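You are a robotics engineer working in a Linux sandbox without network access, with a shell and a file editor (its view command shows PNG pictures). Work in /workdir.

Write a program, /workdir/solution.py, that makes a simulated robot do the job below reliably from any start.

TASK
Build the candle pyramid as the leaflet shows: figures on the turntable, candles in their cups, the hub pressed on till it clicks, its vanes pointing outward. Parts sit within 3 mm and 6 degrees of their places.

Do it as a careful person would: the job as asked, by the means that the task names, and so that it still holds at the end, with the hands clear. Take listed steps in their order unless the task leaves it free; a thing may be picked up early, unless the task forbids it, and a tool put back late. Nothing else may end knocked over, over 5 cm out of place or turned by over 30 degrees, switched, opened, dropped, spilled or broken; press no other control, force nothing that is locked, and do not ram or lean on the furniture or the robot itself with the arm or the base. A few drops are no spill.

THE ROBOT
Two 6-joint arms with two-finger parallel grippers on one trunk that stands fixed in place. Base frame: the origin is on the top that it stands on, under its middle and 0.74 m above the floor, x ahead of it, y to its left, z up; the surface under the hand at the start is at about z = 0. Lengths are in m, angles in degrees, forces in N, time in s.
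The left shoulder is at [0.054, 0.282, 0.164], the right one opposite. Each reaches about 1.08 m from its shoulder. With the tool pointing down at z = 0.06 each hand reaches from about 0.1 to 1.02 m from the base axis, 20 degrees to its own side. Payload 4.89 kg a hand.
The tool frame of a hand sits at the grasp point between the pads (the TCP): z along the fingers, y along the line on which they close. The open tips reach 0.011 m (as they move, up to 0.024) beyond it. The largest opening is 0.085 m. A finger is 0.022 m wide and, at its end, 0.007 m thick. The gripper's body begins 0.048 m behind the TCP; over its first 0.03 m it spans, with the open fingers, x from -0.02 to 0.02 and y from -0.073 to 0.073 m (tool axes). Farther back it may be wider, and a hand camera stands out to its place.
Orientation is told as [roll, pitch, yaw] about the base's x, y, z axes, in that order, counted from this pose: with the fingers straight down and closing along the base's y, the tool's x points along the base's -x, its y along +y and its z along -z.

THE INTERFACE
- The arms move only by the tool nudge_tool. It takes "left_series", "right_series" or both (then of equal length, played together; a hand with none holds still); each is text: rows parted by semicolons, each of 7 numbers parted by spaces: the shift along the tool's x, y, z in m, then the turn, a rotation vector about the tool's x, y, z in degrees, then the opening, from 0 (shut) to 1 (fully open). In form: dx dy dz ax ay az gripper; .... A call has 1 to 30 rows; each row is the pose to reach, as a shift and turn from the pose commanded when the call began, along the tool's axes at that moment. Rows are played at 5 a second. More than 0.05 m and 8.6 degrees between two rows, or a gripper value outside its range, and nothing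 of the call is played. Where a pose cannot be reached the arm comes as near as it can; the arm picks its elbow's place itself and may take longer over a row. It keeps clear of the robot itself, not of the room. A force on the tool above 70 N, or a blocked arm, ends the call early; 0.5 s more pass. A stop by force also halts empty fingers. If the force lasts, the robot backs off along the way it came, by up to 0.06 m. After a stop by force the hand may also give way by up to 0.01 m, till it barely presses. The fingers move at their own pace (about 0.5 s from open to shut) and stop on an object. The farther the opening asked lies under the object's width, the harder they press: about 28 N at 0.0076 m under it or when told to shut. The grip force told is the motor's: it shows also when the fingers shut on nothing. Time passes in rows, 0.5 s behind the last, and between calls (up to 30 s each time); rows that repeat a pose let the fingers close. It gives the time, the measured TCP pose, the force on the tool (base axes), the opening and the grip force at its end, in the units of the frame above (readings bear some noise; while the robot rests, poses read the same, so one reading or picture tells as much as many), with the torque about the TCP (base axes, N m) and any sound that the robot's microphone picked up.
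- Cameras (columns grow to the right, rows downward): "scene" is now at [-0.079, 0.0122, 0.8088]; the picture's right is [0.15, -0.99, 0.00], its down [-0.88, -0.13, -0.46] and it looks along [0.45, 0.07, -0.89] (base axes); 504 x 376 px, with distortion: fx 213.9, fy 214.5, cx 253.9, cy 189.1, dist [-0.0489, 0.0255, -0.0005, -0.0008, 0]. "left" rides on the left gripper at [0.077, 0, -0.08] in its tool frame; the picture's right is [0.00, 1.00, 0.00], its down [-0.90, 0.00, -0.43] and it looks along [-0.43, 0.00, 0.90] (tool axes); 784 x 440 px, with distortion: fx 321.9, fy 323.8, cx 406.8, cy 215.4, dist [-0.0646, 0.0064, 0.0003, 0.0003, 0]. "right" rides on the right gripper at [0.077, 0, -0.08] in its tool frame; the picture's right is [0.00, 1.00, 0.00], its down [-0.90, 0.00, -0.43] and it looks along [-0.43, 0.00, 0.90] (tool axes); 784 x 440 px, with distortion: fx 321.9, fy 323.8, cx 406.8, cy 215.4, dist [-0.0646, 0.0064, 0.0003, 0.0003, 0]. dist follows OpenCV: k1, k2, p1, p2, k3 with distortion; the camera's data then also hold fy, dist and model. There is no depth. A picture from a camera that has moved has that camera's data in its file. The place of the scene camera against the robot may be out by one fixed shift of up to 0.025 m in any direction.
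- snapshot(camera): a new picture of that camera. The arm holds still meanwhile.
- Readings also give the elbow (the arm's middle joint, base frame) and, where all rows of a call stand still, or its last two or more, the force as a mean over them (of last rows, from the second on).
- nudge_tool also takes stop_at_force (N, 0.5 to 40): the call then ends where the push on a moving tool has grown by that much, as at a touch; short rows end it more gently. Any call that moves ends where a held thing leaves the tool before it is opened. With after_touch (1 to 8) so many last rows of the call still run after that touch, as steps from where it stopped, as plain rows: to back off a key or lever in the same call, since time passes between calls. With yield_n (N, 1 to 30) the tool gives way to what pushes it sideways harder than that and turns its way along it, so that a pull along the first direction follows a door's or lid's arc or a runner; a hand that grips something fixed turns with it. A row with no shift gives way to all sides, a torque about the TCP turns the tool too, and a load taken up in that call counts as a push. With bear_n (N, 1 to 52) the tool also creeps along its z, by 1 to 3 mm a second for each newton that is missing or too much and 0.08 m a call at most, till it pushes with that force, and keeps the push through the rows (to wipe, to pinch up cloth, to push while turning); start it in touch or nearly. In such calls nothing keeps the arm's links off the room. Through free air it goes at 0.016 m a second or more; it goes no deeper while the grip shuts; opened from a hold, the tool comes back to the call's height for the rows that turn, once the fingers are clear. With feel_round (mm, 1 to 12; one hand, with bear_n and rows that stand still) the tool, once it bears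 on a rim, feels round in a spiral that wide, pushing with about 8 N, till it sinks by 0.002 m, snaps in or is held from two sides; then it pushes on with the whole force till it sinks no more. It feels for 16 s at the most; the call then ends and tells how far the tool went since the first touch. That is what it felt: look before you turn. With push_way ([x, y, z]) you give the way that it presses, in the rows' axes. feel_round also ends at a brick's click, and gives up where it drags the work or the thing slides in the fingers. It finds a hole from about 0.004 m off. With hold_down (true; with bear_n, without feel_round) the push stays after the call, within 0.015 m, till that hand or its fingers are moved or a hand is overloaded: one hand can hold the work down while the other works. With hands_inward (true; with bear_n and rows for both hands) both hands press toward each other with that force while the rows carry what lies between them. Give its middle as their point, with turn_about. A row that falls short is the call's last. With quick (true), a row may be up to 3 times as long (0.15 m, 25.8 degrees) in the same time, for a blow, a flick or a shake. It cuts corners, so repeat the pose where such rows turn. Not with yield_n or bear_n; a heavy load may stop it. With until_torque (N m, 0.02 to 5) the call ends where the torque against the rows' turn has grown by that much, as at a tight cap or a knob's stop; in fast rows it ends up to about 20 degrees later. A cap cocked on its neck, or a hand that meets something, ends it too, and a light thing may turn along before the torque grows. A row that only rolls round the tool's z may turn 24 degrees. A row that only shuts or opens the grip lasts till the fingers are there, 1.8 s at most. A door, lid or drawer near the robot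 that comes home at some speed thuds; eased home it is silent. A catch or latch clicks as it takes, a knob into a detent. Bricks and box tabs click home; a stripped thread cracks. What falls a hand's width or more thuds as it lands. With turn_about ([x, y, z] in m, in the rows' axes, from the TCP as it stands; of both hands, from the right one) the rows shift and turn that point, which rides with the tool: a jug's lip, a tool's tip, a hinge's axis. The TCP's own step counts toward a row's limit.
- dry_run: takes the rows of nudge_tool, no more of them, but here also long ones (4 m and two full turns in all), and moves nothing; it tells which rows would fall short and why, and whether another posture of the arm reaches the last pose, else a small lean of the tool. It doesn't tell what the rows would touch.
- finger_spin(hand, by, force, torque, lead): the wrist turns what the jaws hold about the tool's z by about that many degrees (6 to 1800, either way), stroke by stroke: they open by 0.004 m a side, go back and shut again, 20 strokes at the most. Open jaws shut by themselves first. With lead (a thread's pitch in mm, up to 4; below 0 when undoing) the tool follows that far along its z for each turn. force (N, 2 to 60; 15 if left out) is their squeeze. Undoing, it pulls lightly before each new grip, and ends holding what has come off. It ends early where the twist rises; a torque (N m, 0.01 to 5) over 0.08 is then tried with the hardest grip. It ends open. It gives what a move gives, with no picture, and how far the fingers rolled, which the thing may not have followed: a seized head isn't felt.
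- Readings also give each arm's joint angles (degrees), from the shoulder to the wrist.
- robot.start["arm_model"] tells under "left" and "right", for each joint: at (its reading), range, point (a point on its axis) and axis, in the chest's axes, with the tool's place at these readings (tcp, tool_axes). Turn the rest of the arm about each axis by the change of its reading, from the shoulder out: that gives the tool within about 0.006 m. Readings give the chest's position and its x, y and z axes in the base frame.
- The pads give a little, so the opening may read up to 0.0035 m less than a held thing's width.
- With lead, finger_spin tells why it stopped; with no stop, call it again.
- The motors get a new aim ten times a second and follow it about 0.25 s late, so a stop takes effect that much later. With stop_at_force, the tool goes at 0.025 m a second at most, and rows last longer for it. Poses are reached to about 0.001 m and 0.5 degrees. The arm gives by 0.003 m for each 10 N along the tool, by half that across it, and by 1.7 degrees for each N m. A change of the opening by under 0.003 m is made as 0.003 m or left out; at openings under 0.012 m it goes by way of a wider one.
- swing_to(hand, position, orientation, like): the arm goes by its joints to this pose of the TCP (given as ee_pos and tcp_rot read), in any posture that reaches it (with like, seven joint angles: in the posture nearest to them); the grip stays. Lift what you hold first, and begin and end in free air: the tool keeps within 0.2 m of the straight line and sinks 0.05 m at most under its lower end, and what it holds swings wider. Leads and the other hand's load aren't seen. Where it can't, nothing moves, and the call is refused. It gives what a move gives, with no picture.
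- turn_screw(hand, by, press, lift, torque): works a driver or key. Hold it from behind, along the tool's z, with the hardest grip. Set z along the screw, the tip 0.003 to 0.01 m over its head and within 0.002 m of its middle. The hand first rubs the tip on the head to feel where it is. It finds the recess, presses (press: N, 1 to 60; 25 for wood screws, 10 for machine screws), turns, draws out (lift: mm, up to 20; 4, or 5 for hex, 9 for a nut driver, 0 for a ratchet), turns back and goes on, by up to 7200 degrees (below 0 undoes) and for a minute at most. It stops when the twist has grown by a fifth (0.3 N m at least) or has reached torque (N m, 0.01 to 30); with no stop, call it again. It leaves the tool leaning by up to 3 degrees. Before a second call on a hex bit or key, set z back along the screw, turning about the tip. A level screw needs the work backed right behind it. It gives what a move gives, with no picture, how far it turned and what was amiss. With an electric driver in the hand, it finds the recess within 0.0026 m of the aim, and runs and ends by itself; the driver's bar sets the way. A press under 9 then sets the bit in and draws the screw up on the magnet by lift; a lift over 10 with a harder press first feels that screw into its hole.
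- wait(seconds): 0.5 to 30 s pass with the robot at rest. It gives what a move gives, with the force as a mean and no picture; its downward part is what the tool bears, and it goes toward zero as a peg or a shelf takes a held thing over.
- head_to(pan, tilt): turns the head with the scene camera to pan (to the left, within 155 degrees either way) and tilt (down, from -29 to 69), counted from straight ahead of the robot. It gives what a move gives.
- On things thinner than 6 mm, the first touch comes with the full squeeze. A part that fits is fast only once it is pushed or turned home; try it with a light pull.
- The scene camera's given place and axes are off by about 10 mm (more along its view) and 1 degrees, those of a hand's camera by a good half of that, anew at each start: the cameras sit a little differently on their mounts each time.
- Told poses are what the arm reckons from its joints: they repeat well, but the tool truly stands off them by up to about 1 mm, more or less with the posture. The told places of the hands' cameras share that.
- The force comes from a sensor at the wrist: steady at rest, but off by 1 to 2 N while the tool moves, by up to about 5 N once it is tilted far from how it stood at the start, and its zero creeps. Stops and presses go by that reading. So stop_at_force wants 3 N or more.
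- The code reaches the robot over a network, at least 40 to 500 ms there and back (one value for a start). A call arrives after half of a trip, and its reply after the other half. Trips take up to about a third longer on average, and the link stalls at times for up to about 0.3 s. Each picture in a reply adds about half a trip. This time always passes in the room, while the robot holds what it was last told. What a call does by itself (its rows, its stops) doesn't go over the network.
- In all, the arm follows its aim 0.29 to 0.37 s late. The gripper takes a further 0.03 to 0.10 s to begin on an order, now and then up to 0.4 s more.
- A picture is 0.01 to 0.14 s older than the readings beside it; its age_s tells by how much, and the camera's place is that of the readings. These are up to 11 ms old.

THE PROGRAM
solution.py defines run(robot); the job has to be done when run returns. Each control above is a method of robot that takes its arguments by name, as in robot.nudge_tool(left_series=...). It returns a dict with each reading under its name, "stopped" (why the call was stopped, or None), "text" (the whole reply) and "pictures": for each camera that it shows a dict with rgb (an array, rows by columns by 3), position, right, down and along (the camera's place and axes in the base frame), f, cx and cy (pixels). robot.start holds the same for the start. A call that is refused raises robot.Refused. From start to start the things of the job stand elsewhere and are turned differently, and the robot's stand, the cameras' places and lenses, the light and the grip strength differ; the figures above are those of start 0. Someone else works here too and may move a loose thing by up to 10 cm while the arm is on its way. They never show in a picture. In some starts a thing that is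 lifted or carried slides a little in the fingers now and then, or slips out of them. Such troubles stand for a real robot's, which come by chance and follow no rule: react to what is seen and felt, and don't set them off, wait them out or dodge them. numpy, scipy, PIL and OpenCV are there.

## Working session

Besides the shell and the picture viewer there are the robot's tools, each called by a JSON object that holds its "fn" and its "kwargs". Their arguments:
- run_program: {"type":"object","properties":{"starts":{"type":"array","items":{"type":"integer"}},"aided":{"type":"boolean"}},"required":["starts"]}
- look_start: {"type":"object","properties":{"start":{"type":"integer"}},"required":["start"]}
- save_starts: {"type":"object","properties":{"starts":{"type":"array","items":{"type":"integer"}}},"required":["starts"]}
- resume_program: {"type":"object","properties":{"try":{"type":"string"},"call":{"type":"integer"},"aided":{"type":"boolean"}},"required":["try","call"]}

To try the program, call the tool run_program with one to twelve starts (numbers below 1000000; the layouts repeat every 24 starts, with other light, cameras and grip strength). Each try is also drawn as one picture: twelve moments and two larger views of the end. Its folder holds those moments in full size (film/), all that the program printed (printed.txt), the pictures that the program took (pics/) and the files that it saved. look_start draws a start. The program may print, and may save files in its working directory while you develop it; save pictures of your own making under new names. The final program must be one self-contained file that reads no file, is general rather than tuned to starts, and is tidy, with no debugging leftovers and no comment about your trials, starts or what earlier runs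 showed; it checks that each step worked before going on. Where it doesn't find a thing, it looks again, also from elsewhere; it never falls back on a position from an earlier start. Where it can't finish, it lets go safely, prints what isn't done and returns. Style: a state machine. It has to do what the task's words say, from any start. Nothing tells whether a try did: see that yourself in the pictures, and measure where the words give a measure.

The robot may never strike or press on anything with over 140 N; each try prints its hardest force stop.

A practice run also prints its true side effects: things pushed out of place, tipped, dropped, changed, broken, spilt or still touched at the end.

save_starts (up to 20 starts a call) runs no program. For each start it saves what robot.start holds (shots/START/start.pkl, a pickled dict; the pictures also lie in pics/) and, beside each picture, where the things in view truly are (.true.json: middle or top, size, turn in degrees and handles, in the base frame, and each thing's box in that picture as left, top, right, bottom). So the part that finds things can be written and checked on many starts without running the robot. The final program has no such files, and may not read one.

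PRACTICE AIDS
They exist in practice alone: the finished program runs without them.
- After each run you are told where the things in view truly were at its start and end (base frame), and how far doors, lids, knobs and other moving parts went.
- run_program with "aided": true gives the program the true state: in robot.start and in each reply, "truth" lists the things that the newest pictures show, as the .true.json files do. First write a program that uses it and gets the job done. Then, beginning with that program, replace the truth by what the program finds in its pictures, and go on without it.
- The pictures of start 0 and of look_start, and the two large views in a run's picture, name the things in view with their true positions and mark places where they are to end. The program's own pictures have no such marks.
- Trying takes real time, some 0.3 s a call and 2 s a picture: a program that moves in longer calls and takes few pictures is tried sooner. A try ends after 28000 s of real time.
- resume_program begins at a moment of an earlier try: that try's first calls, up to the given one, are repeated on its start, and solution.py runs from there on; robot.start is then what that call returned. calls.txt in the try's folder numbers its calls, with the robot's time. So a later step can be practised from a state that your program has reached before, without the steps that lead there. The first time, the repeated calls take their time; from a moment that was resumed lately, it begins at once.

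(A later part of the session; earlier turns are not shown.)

```bash
cd /workdir && cat devlib.py vis0.py cal0.py solution.py pm.py mont.py
```

```text
import numpy as np, pickle, time
from scipy.spatial.transform import Rotation as Rot
R0=np.diag([-1.,1.,-1.])
def rpy(r,p,y): return Rot.from_euler('xyz',[r,p,y],degrees=True).as_matrix()@R0
class Arm:
    def __init__(s,robot,side):
        s.r=robot; s.side=side; s.last=robot.start; s.sync(); s.g=min(1,robot.start[side+'_grip_width']/0.085)
    def meas(s):
        return np.array(s.last[s.side+'_ee_pos']), rpy(*s.last[s.side+'_tcp_rot'])
    def sync(s): s.p,s.R=s.meas()
    def rows(s,poses):
        out=[]
        for p,R,g in poses:
            d=s.R.T@(p-s.p); a=Rot.from_matrix(s.R.T@R).as_rotvec(degrees=True)
            out.append(' '.join(f'{v:.5f}' for v in [*d,*a,g]))
        return '; '.join(out)
    def move(s,p=None,R=None,g=None,step=0.04,ang=8,hold=0,**kw):
        p=s.p if p is None else np.array(p,float); R=s.R if R is None else R; g=s.g if g is None else g
        rv=Rot.from_matrix(s.R.T@R).as_rotvec()
        n=max(1,int(np.ceil(np.linalg.norm(p-s.p)/step)),int(np.ceil(np.degrees(np.linalg.norm(rv))/ang)))
        poses=[(s.p+(p-s.p)*k/n, s.R@Rot.from_rotvec(rv*k/n).as_matrix(),g) for k in range(1,n+1)]+[(p,R,g)]*hold
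        for i in range(0,len(poses),30):
            ch=poses[i:i+30]
            s.last=s.r.nudge_tool(**{s.side+'_series':s.rows(ch)},**kw)
            s.p,s.R,s.g=ch[-1]
            if s.last['stopped']:
                print('STOP',s.last['stopped']); s.sync(); break
        return s.last
    def snap(s,name=None):
        s.last=s.r.snapshot(camera=s.side)
        if name: pickle.dump(s.last,open(name+'.pkl','wb'))
        return s.last
CAM=np.array([0.077,0,-0.08]); AL=np.array([-0.4311,0,0.9023])
def view(target,dist,R):
    return np.array(target)-R@(CAM+AL*dist)
def ypr(yaw,pitch=0,roll=0): return rpy(roll,pitch,yaw)
class Hand(Arm):
    def __init__(s,robot,side):
        super().__init__(robot,side); s.a=np.array(robot.start[side+'_tcp_rot'][::-1],float)
    def go(s,p=None,a=None,g=None,step=0.04,ang=8,hold=0,**kw):
        p=s.p if p is None else np.array(p,float); a=s.a if a is None else np.array(list(a)+[0]*(3-len(a)),float); g=s.g if g is None else g
        n=max(1,int(np.ceil(np.linalg.norm(p-s.p)/step)),int(np.ceil(np.abs(a-s.a).sum()/ang)))
        poses=[(s.p+(p-s.p)*k/n, ypr(*(s.a+(a-s.a)*k/n)),g) for k in range(1,n+1)]+[(p,ypr(*a),g)]*hold
        s.a=a
        for i in range(0,len(poses),30):
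            ch=poses[i:i+30]
            s.last=s.r.nudge_tool(**{s.side+'_series':s.rows(ch)},**kw)
            s.p,s.R,s.g=ch[-1]
            if s.last['stopped'] or np.linalg.norm(s.meas()[0]-s.p)>0.006:
                print('STOP',s.last['stopped'],s.p,s.meas()[0]); s.say(); s.sync(); m=np.array(s.last[s.side+'_tcp_rot'][::-1]); s.a=s.a+(m-s.a+180)%360-180; break
        return s.last
    def say(s,t=''):
        r=s.last; print(t,r['t'],*[r.get(s.side+'_'+k) for k in ['ee_pos','tcp_rot','contact_force','mean force','moment','grip_width','gripper_force']],r['stopped'],{k:v for k,v in r.items() if not k.startswith(('left_','right_','chest','head','left j','right j')) and k not in('t','text','stopped','pictures','truth')})
import numpy as np, cv2, pickle, glob, json
from scipy.spatial.transform import Rotation as Rot
from scipy.optimize import least_squares
np.set_printoptions(suppress=True,precision=4,linewidth=200)
class Shot:
    def __init__(s,pic,side):
        s.side=side; s.rgb=pic['rgb']; s.img=cv2.GaussianBlur(pic['rgb'].astype(np.float32),(0,0),0.7)
        A=np.array([pic['right'],pic['down'],pic['along']]).T
        u,_,v=np.linalg.svd(A); s.R0=u@v; s.p0=np.array(pic['position'])
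        s.K=np.array([[pic['f'],0,pic['cx']],[0,pic['fy'],pic['cy']],[0,0,1]]); s.dist=np.array(pic['dist'],float)
        s.mount(np.zeros(6))
    def mount(s,m):
        s.R=s.R0@Rot.from_rotvec(m[3:6]).as_matrix(); s.p=s.p0+s.R0@m[:3]
    def project(s,P):
        c=(np.asarray(P)-s.p)@s.R
        x=c[...,0]/c[...,2]; y=c[...,1]/c[...,2]; r=x*x+y*y; k1,k2,p1,p2,k3=s.dist
        f=1+r*(k1+r*(k2+r*k3))
        return np.stack([s.K[0,0]*(x*f+2*p1*x*y+p2*(r+2*x*x))+s.K[0,2], s.K[1,1]*(y*f+p1*(r+2*y*y)+2*p2*x*y)+s.K[1,2]],-1)
    def ray(s,uv):
        n=cv2.undistortPointsIter(np.asarray(uv,float).reshape(-1,1,2),s.K,s.dist,None,None,(3,30,1e-9)).reshape(-1,2)
        d=np.c_[n,np.ones(len(n))]@s.R.T
        return d/np.linalg.norm(d,axis=1)[:,None]
    def plane(s,uv,z):
        d=s.ray(uv); return s.p+d*((z-s.p[2])/d[:,2])[:,None]
    def sample(s,uv):
        uv=np.asarray(uv,np.float32)
        return cv2.remap(s.img,uv[...,0],uv[...,1],cv2.INTER_CUBIC,borderMode=cv2.BORDER_REPLICATE)
    def ortho(s,o,ax,ay,w,h,res):
        X,Y=np.meshgrid(np.arange(-w,w,res),np.arange(-h,h,res))
        uv=s.project(np.array(o)+X[...,None]*np.array(ax)+Y[...,None]*np.array(ay)).astype(np.float32)
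        return cv2.remap(s.rgb,uv[...,0],uv[...,1],cv2.INTER_CUBIC)
def load(f):
    if f.endswith('.png'):
        pic=json.load(open(f[:-4]+'.json')); pic['rgb']=cv2.imread(f)[...,::-1].copy(); return Shot(pic,f[:-4].split('_')[-1])
    d=pickle.load(open(f,'rb')); side=list(d['pictures'])[0]; s=Shot(d['pictures'][side],side); s.d=d; return s
def find_edges(shot,P,T,reach,pol=0):
    uv=shot.project(P); t=shot.project(P+1e-4*T)-uv; t/=np.linalg.norm(t,axis=1)[:,None]+1e-12
    n=np.c_[t[:,1],-t[:,0]]
    ss=np.arange(-reach-1,reach+1.01,0.5)
    prof=shot.sample(uv[:,None]+ss[None,:,None]*n[:,None])
    g=prof[:,2:]-prof[:,:-2]; ss=ss[1:-1]
    mag=np.linalg.norm(g,axis=2)
    k=np.argmax(mag[:,1:-1],1)+1; i=np.arange(len(k))
    a,b,c=mag[i,k-1],mag[i,k],mag[i,k+1]
    off=ss[k]+0.5*np.clip(0.5*(a-c)/(a-2*b+c-1e-9),-1,1)
    ok=(b>=a)&(b>=c)&(b>6)&(uv[:,0]>2)&(uv[:,0]<781)&(uv[:,1]>2)&(uv[:,1]<437)
    return uv+off[:,None]*n,n,ok*np.minimum(b/25,1)
def circle(c,r,n=32):
    a=np.arange(n)*2*np.pi/n
    return np.array(c)+r*np.c_[np.cos(a),np.sin(a),0*a], np.c_[-np.sin(a),np.cos(a),0*a]
def cat(l): return np.concatenate([a for a,b in l]),np.concatenate([b for a,b in l])
def draw(shot,P,scale=2,col=(0,255,255),im=None):
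    if im is None: im=cv2.resize(shot.rgb,None,fx=scale,fy=scale,interpolation=cv2.INTER_CUBIC)
    for u,v in (shot.project(P)+0.5)*scale-0.5:
        if abs(u)<1e4 and abs(v)<1e4: cv2.circle(im,(int(round(u)),int(round(v))),0,col,-1)
    return im
def save(im,f='/workdir/v/m.png'): cv2.imwrite(f,np.ascontiguousarray(im[...,::-1]))
def grid(s,o,ax,ay,w,h,res,step=0.01):
    im=s.ortho(o,ax,ay,w,h,res).copy(); ov=im.copy()
    for k in np.arange(-int(w/step),int(w/step)+1):
        u=int(round((k*step+w)/res)); cv2.line(ov,(u,0),(u,9999),(0,255,255),1); cv2.putText(im,str(int(round(k*step*1000))),(u+1,10),0,0.33,(255,255,0))
    for k in np.arange(-int(h/step),int(h/step)+1):
        v=int(round((k*step+h)/res)); cv2.line(ov,(0,v),(9999,v),(0,255,255),1); cv2.putText(im,str(-int(round(k*step*1000))),(1,v-1),0,0.33,(255,255,0))
    return cv2.addWeighted(im,0.8,ov,0.2,0)
def hs(l):
    h=max(i.shape[0] for i in l); return np.hstack([np.pad(i,((0,h-i.shape[0]),(0,4),(0,0))) for i in l])
def vs(l):
    h=max(i.shape[1] for i in l); return np.vstack([np.pad(i,((0,4),(0,h-i.shape[1]),(0,0))) for i in l])
def ld0(f):
    x=np.load('/workdir/cal0.npy'); s=load(f); s.mount(x[:6] if s.side=='left' else x[6:12]); return s
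from vis0 import *
shots=[load(f) for f in sorted(glob.glob('runs/005_start0/base_*.pkl'))]
g0=np.array([0.034,0.0107,0.003, 0.082,0.026,0.0109,0.0074,np.pi/4, 0.076,0.026,0.012,0.0051])
def base(b,g):
    x,y,a=b; l=[circle([x,y,g[0]],g[1]),circle([x,y,g[0]],g[2],16)]
    for t in [g[7],-g[7],np.pi+g[7],np.pi-g[7]]:
        c=[x+g[3]*np.cos(a+t),y+g[3]*np.sin(a+t),g[4]]; l+=[circle(c,g[5]),circle(c,g[6])]
    for t in [0,np.pi]:
        c=[x+g[8]*np.cos(a+t),y+g[8]*np.sin(a+t),g[9]]; l+=[circle(c,g[10]),circle(c,g[11])]
    return cat(l)
b0=np.array([0.281,0.045,np.radians(9)])
# coarse: shift search in image
def coarse(s,P,T):
    uv=s.project(P); t=s.project(P+1e-4*T)-uv; t/=np.linalg.norm(t,axis=1)[:,None]; n=np.c_[t[:,1],-t[:,0]]
    im=cv2.GaussianBlur(s.img[...,0],(0,0),1.2); gx=cv2.Sobel(im,-1,1,0); gy=cv2.Sobel(im,-1,0,1)
    best=(0,)
    for dx in range(-30,31):
        for dy in range(-30,31):
            q=np.clip(np.round(uv+[dx,dy]).astype(int),0,[783,439])
            sc=np.minimum(np.abs(gx[q[:,1],q[:,0]]*n[:,0]+gy[q[:,1],q[:,0]]*n[:,1]),100).mean()
            if sc>best[0]: best=(sc,dx,dy)
    print(best); return uv+best[1:],n,np.ones(len(n))*(best[0]>45)
x=np.r_[np.zeros(12),b0,g0]
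obs=[coarse(s,*base(b0,g0)) for s in shots]
def res(x):
    P,T=base(x[12:15],x[15:27]); r=[]
    for s,(e,n,w) in zip(shots,obs):
        s.mount(x[:6] if s.side=='left' else x[6:12]); r.append(((s.project(P)-e)*n).sum(1)*w)
    return np.concatenate(r)
x[:12]=least_squares(lambda m:res(np.r_[m,x[12:]]),x[:12],loss='cauchy',f_scale=2,x_scale=1e-3).x; res(x)
for reach in [3,3,2,2,1.5,1.5]:
    obs=[find_edges(s,*base(x[12:15],x[15:27]),reach) for s in shots]
    x=least_squares(res,x,loss='cauchy',f_scale=0.4,x_scale=1e-3).x; r=res(x)
    print(np.median(np.abs(r[r!=0])))
print('mounts',x[:3]*1e3,np.degrees(x[3:6]),x[6:9]*1e3,np.degrees(x[9:12])); print(x[12:14],np.degrees(x[14]),x[15:]*1e3)
np.save('cal0.npy',x)
for s,(e,n,w) in zip(shots,obs):
    f=lambda d:((s.project(base(x[12:15]+[d[0],d[1],d[3]],x[15:])[0]+[0,0,d[2]])-e)*n).sum(1)*w
    o=least_squares(f,np.zeros(4),loss='cauchy',f_scale=0.4,x_scale=1e-3); r=o.fun
    print(s.side,o.x*1e3,np.median(np.abs(r[r!=0])),(w>0).mean())
P,T=base(x[12:15],x[15:27])
save(draw(shots[1],P,3)[150:1200,600:1800])
import sys; sys.path.insert(0,'/workdir')
from devlib import *
def run(robot):
    L=Hand(robot,'left'); R=Hand(robot,'right')
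    L.go([*L.p[:2],0.45]); R.go([*R.p[:2],0.45])
    n=[0]; truth={}
    def look(H,name,t,d,a):
        H.go(view(t,d,ypr(*a)),a,hold=2); r=H.snap(f'{n[0]:02d}_{name}_{H.side}'); n[0]+=1
        for t in r['truth']: truth[t['name']]=t['centre']
    look(R,'survey',[0.36,-0.36,0],0.5,[0,22]); look(R,'survey',[0.33,-0.08,0],0.5,[0,22]); look(R,'survey',[0.22,0.15,0],0.52,[75,0])
    B=[*truth['pyramid base'][:2],0.03]
    def cal(H,sg):
        look(H,'cal',B,0.42,[100*sg,0]);look(H,'cal',B,0.34,[170*sg,5]);look(H,'cal',B,0.36,[80*sg,-15]);look(H,'cal',B,0.33,[-20*sg,20])
    cal(R,1)
    R.go([0.4,-0.35,0.42],[0,0])
    look(L,'survey',[0.42,0.2,0],0.52,[0,12]); look(L,'survey',[0.3,0.35,0],0.52,[70,5])
    cal(L,-1)
    if abs(truth['turned fir'][0]-0.44)<0.002:
        for name,a in (('turned fir',[-90,0]),('snowman',[60,0])):
            p=[*truth[name][:2],0.03]; H,O=L,R
            H.go([p[0],p[1],0.36],a,0.5); H.go([p[0],p[1],0.1],hold=2);H.snap(name[-3:]+'_pre'); H.go(p,hold=1); H.go(g=0,hold=3); H.say(name)
            H.go([p[0],p[1],0.36]); Q=np.array([0.36,0.0,0.36]); H.go(Q,[-90,0],hold=1); oa=[90,-64.5]
            O.go(view(Q-[0,0,0.015],0.25,ypr(*oa)),oa);O.go(view(Q-[0,0,0.015],0.15,ypr(*oa)),oa,hold=2); O.snap(name[-3:]+'_a'); H.snap(name[-3:]+'_own')
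            H.go(Q+[0,0,0.01],[-90,-45],hold=2); O.snap(name[-3:]+'_c')
            O.go(view(Q,0.3,ypr(*oa)),oa)
            H.go([p[0],p[1],0.36],a); H.go([p[0],p[1],0.05]); H.go(p,step=0.005); H.go(g=0.5,hold=2); H.go([p[0],p[1],0.36])
import sys
from vis0 import *
def pm(files,out='/workdir/v/m.png',cols=2,rot=True,crop=None,scale=1):
    ims=[]
    for f in files:
        im=load(f).rgb
        if rot: im=im[::-1,::-1]
        if crop: im=im[crop[1]:crop[3],crop[0]:crop[2]]
        im=cv2.resize(np.ascontiguousarray(im),None,fx=scale,fy=scale,interpolation=cv2.INTER_CUBIC)
        cv2.putText(im,f.split('/')[-1],(3,12),0,0.45,(255,255,0)); ims.append(im)
    while len(ims)%cols: ims.append(ims[0]*0)
    save(np.vstack([np.hstack(ims[i:i+cols]) for i in range(0,len(ims),cols)]),out)
if __name__=='__main__':
    import argparse
    a=argparse.ArgumentParser();a.add_argument('f',nargs='+');a.add_argument('-o',default='/workdir/v/m.png');a.add_argument('-c',type=int,default=2);a.add_argument('-s',type=float,default=1);a.add_argument('--crop',type=int,nargs=4)
    a=a.parse_args();pm(a.f,a.o,a.c,True,a.crop,a.s)
import sys
from PIL import Image, ImageDraw
def mont(files,out,cols=2,scale=1,rot=False,crop=None):
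    ims=[Image.open(f).convert('RGB') for f in files]
    if crop: ims=[i.crop(crop) for i in ims]
    if rot: ims=[i.rotate(180) for i in ims]
    ims=[i.resize((int(i.width*scale),int(i.height*scale)),Image.LANCZOS) for i in ims]
    w=max(i.width for i in ims);h=max(i.height for i in ims)
    o=Image.new('RGB',(w*cols,h*((len(ims)+cols-1)//cols)))
    for k,i in enumerate(ims):
        ImageDraw.Draw(i).text((3,3),'/'.join(files[k].split('/')[-3::2]),fill=(255,255,0))
        o.paste(i,((k%cols)*w,(k//cols)*h))
    o.save(out)
if __name__=='__main__':
    import argparse
    a=argparse.ArgumentParser();a.add_argument('f',nargs='+');a.add_argument('-o',default='/workdir/v/m.png');a.add_argument('-c',type=int,default=2);a.add_argument('-s',type=float,default=1);a.add_argument('-r',action='store_true');a.add_argument('--crop',type=int,nargs=4)
    a=a.parse_args();mont(a.f,a.o,a.c,a.s,a.r,a.crop)
```

View /workdir/start0/pics/000_scene.png

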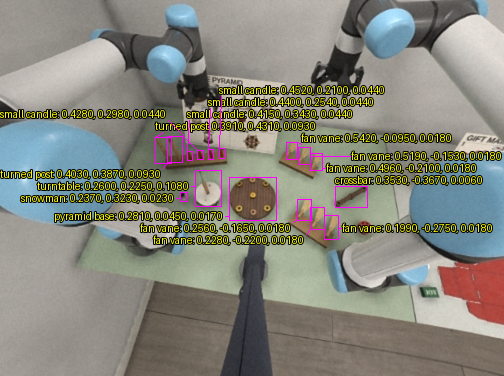

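```bash
cd /workdir && ls runs/010_start14 runs/010_start5 && python pm.py runs/010_start14/0[0-2]_survey*.pkl runs/010_start14/0[78]_survey*.pkl runs/010_start14/03*.pkl -o v/m.png && python pm.py runs/010_start5/0[0-2]_survey*.pkl runs/010_start5/0[78]_survey*.pkl runs/010_start5/03*.pkl -o v/m2.png
```

```text
runs/010_start14:
00_survey_right.pkl
01_survey_right.pkl
02_survey_right.pkl
03_cal_right.pkl
04_cal_right.pkl
05_cal_right.pkl
06_cal_right.pkl
07_survey_left.pkl
08_survey_left.pkl
09_cal_left.pkl
10_cal_left.pkl
11_cal_left.pkl
12_cal_left.pkl
calls.txt
film
film.png
fir_a.pkl
fir_c.pkl
fir_own.pkl
fir_pre.pkl
man_a.pkl
man_c.pkl
man_own.pkl
man_pre.pkl
pics
printed.txt
solution.py

runs/010_start5:
00_survey_right.pkl
01_survey_right.pkl
02_survey_right.pkl
03_cal_right.pkl
04_cal_right.pkl
05_cal_right.pkl
06_cal_right.pkl
07_survey_left.pkl
08_survey_left.pkl
09_cal_left.pkl
10_cal_left.pkl
11_cal_left.pkl
12_cal_left.pkl
calls.txt
film
film.png
pics
printed.txt
solution.py
```

View /workdir/v/m.png

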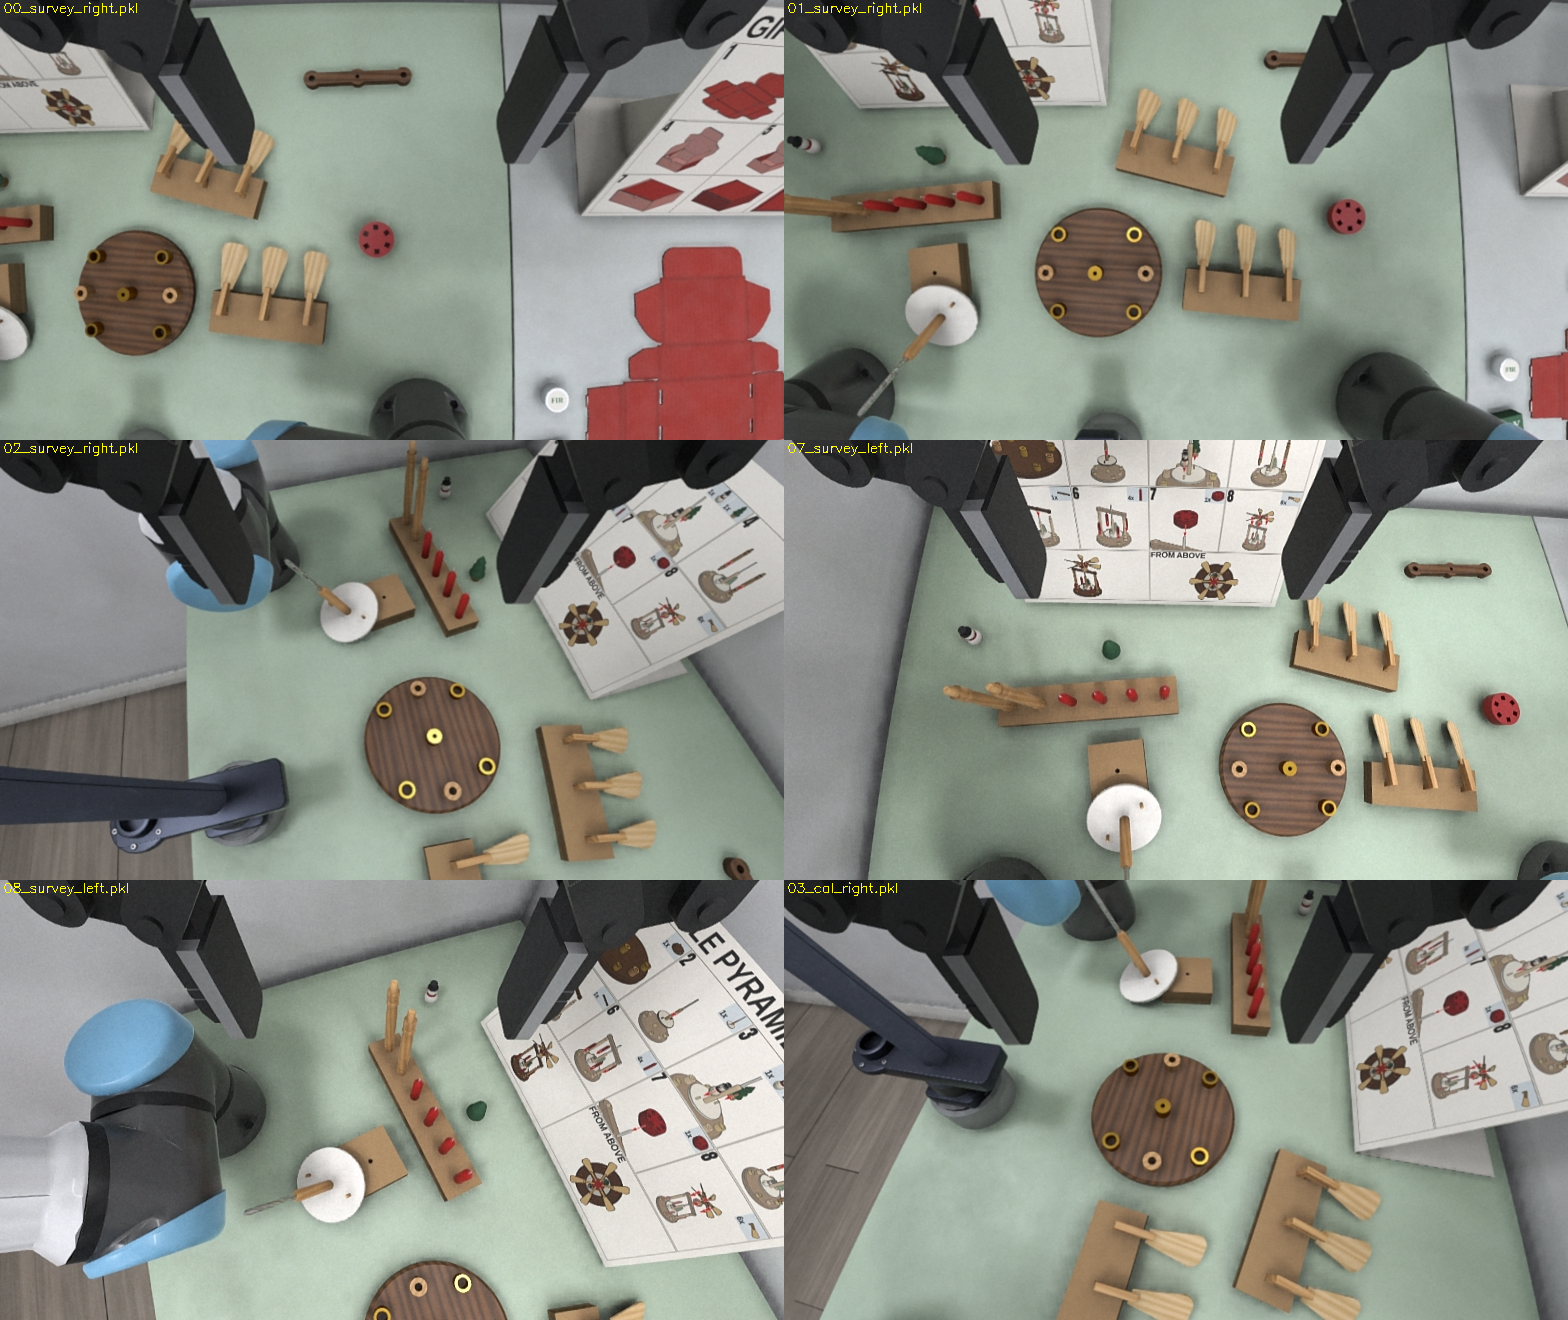

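View /workdir/v/m2.png

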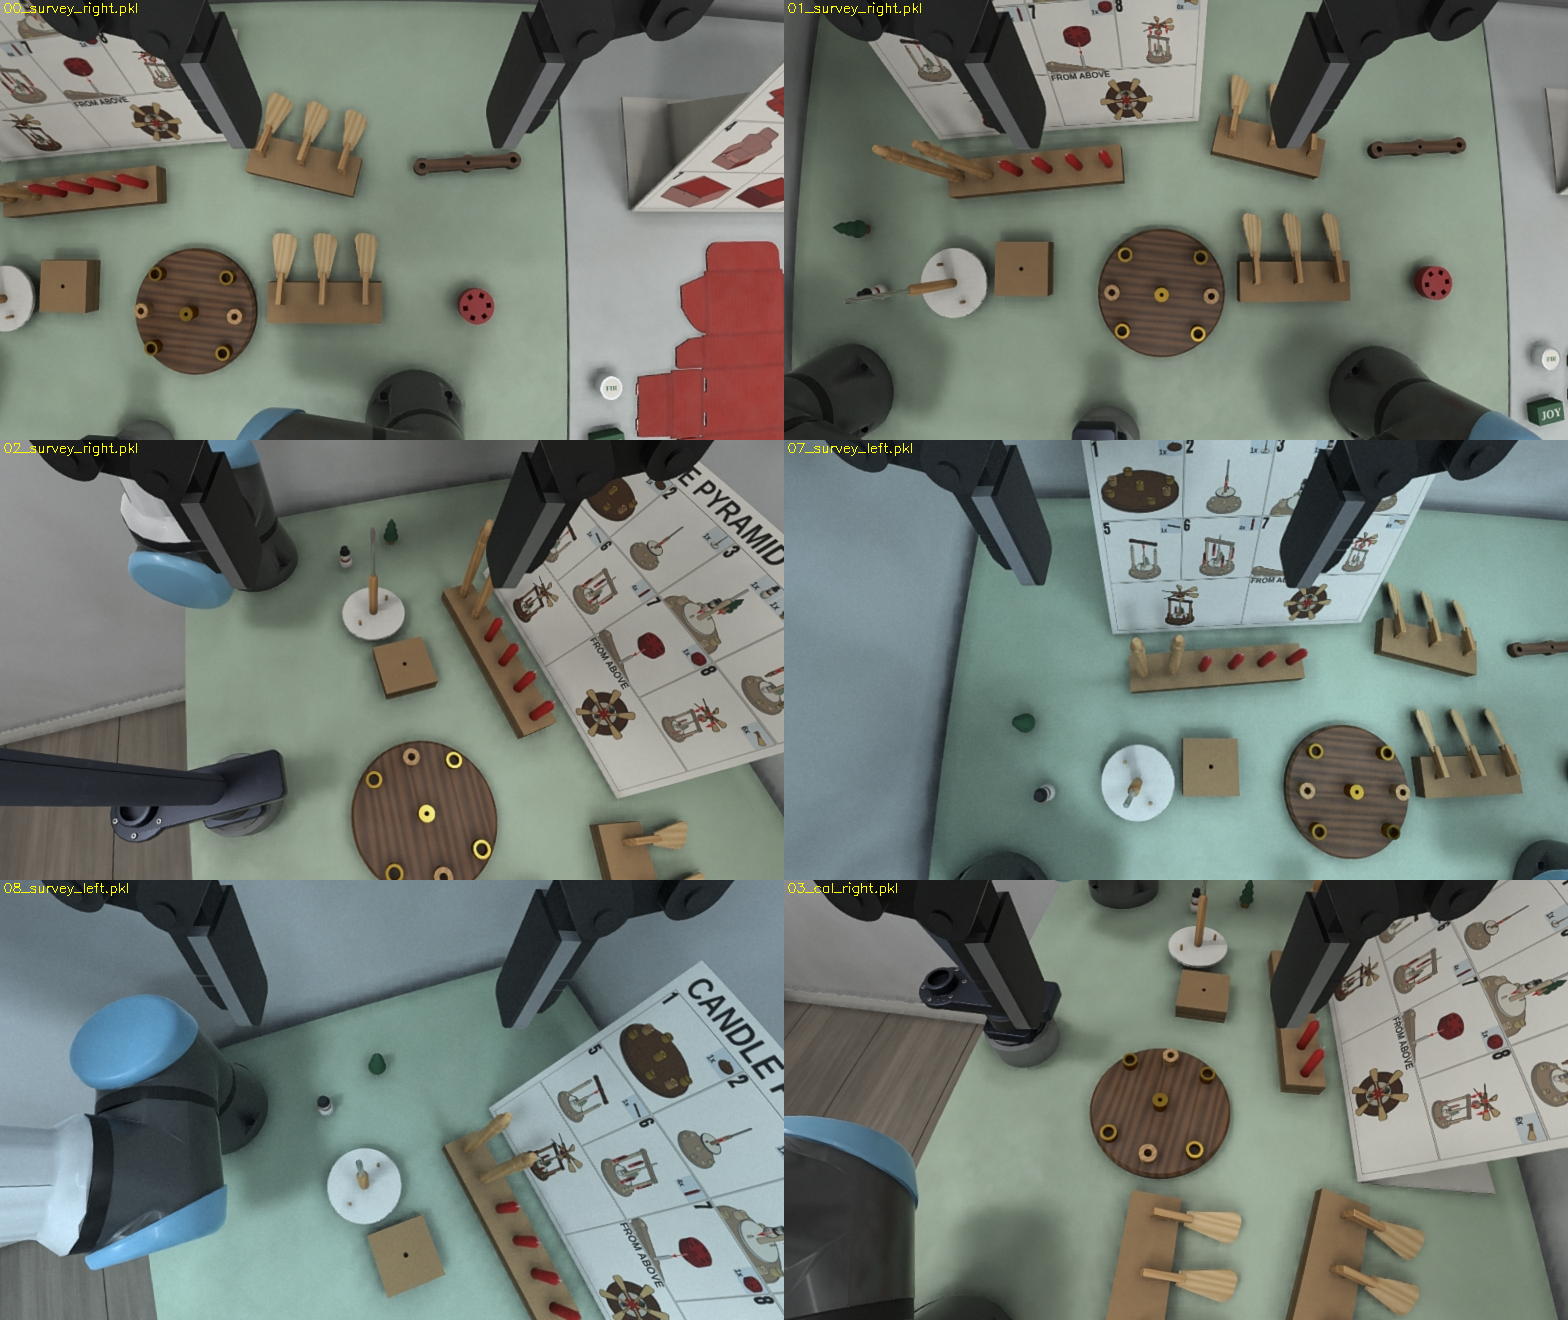

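```bash
cd /workdir && python pm.py runs/010_start14/fir_*.pkl -o v/m.png && ls runs/004_start0 runs/006_start0 runs/007_start0 runs/008_start0 runs/005_start0 v && python pm.py runs/004_start0/leaf*.pkl -o v/m2.png
```

```text
runs/004_start0:
bar0.pkl
bar1.pkl
base0.pkl
base1.pkl
calls.txt
cand0.pkl
film
film.png
hub0.pkl
leaf0.pkl
leaf1.pkl
leaf2.pkl
leaf3.pkl
pics
post0.pkl
printed.txt
snow0.pkl
solution.py
tt0.pkl
vane0.pkl
vane1.pkl
vane2.pkl

runs/005_start0:
base_left_00.pkl
base_left_01.pkl
base_left_02.pkl
base_left_03.pkl
base_left_04.pkl
base_left_05.pkl
base_left_06.pkl
base_left_07.pkl
base_left_08.pkl
base_right_09.pkl
base_right_10.pkl
base_right_11.pkl
base_right_12.pkl
base_right_13.pkl
base_right_14.pkl
base_right_15.pkl
base_right_16.pkl
base_right_17.pkl
calls.txt
film
film.png
pics
printed.txt
solution.py

runs/006_start0:
calls.txt
candle_a.pkl
candle_b.pkl
candle_c.pkl
candle_far.pkl
candle_own.pkl
film
film.png
hand-90.pkl
hand0.pkl
hand90.pkl
pics
post_a.pkl
post_b.pkl
post_far.pkl
post_own.pkl
printed.txt
snow_a.pkl
snow_b.pkl
snow_c.pkl
snow_far.pkl
snow_own.pkl
solution.py
tt_a.pkl
tt_b.pkl
tt_far.pkl
tt_own.pkl

runs/007_start0:
bar_a.pkl
bar_b.pkl
bar_c.pkl
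bar_far.pkl
bar_own.pkl
calls.txt
film
film.png
fir.pkl
hub_a.pkl
hub_b.pkl
hub_c.pkl
hub_far.pkl
hub_own.pkl
pics
printed.txt
snow.pkl
solution.py
tip.pkl
tt_a.pkl
tt_b.pkl
tt_far.pkl
tt_own.pkl
vane_a.pkl
vane_b.pkl
vane_c.pkl
vane_far.pkl
vane_own.pkl

runs/008_start0:
bar_0.pkl
bar_1.pkl
bar_2.pkl
calls.txt
candle_0.pkl
candle_1.pkl
candle_2.pkl
film
film.png
pics
post1_0.pkl
post1_1.pkl
post1_2.pkl
post2_0.pkl
post2_1.pkl
post2_2.pkl
printed.txt
solution.py
tt_0.pkl
tt_1.pkl
tt_2.pkl

v:
a.png
b.png
c.png
m.png
m2.png
scenes0.png
scenes1.png
scenes2.png
scenes3.png
```

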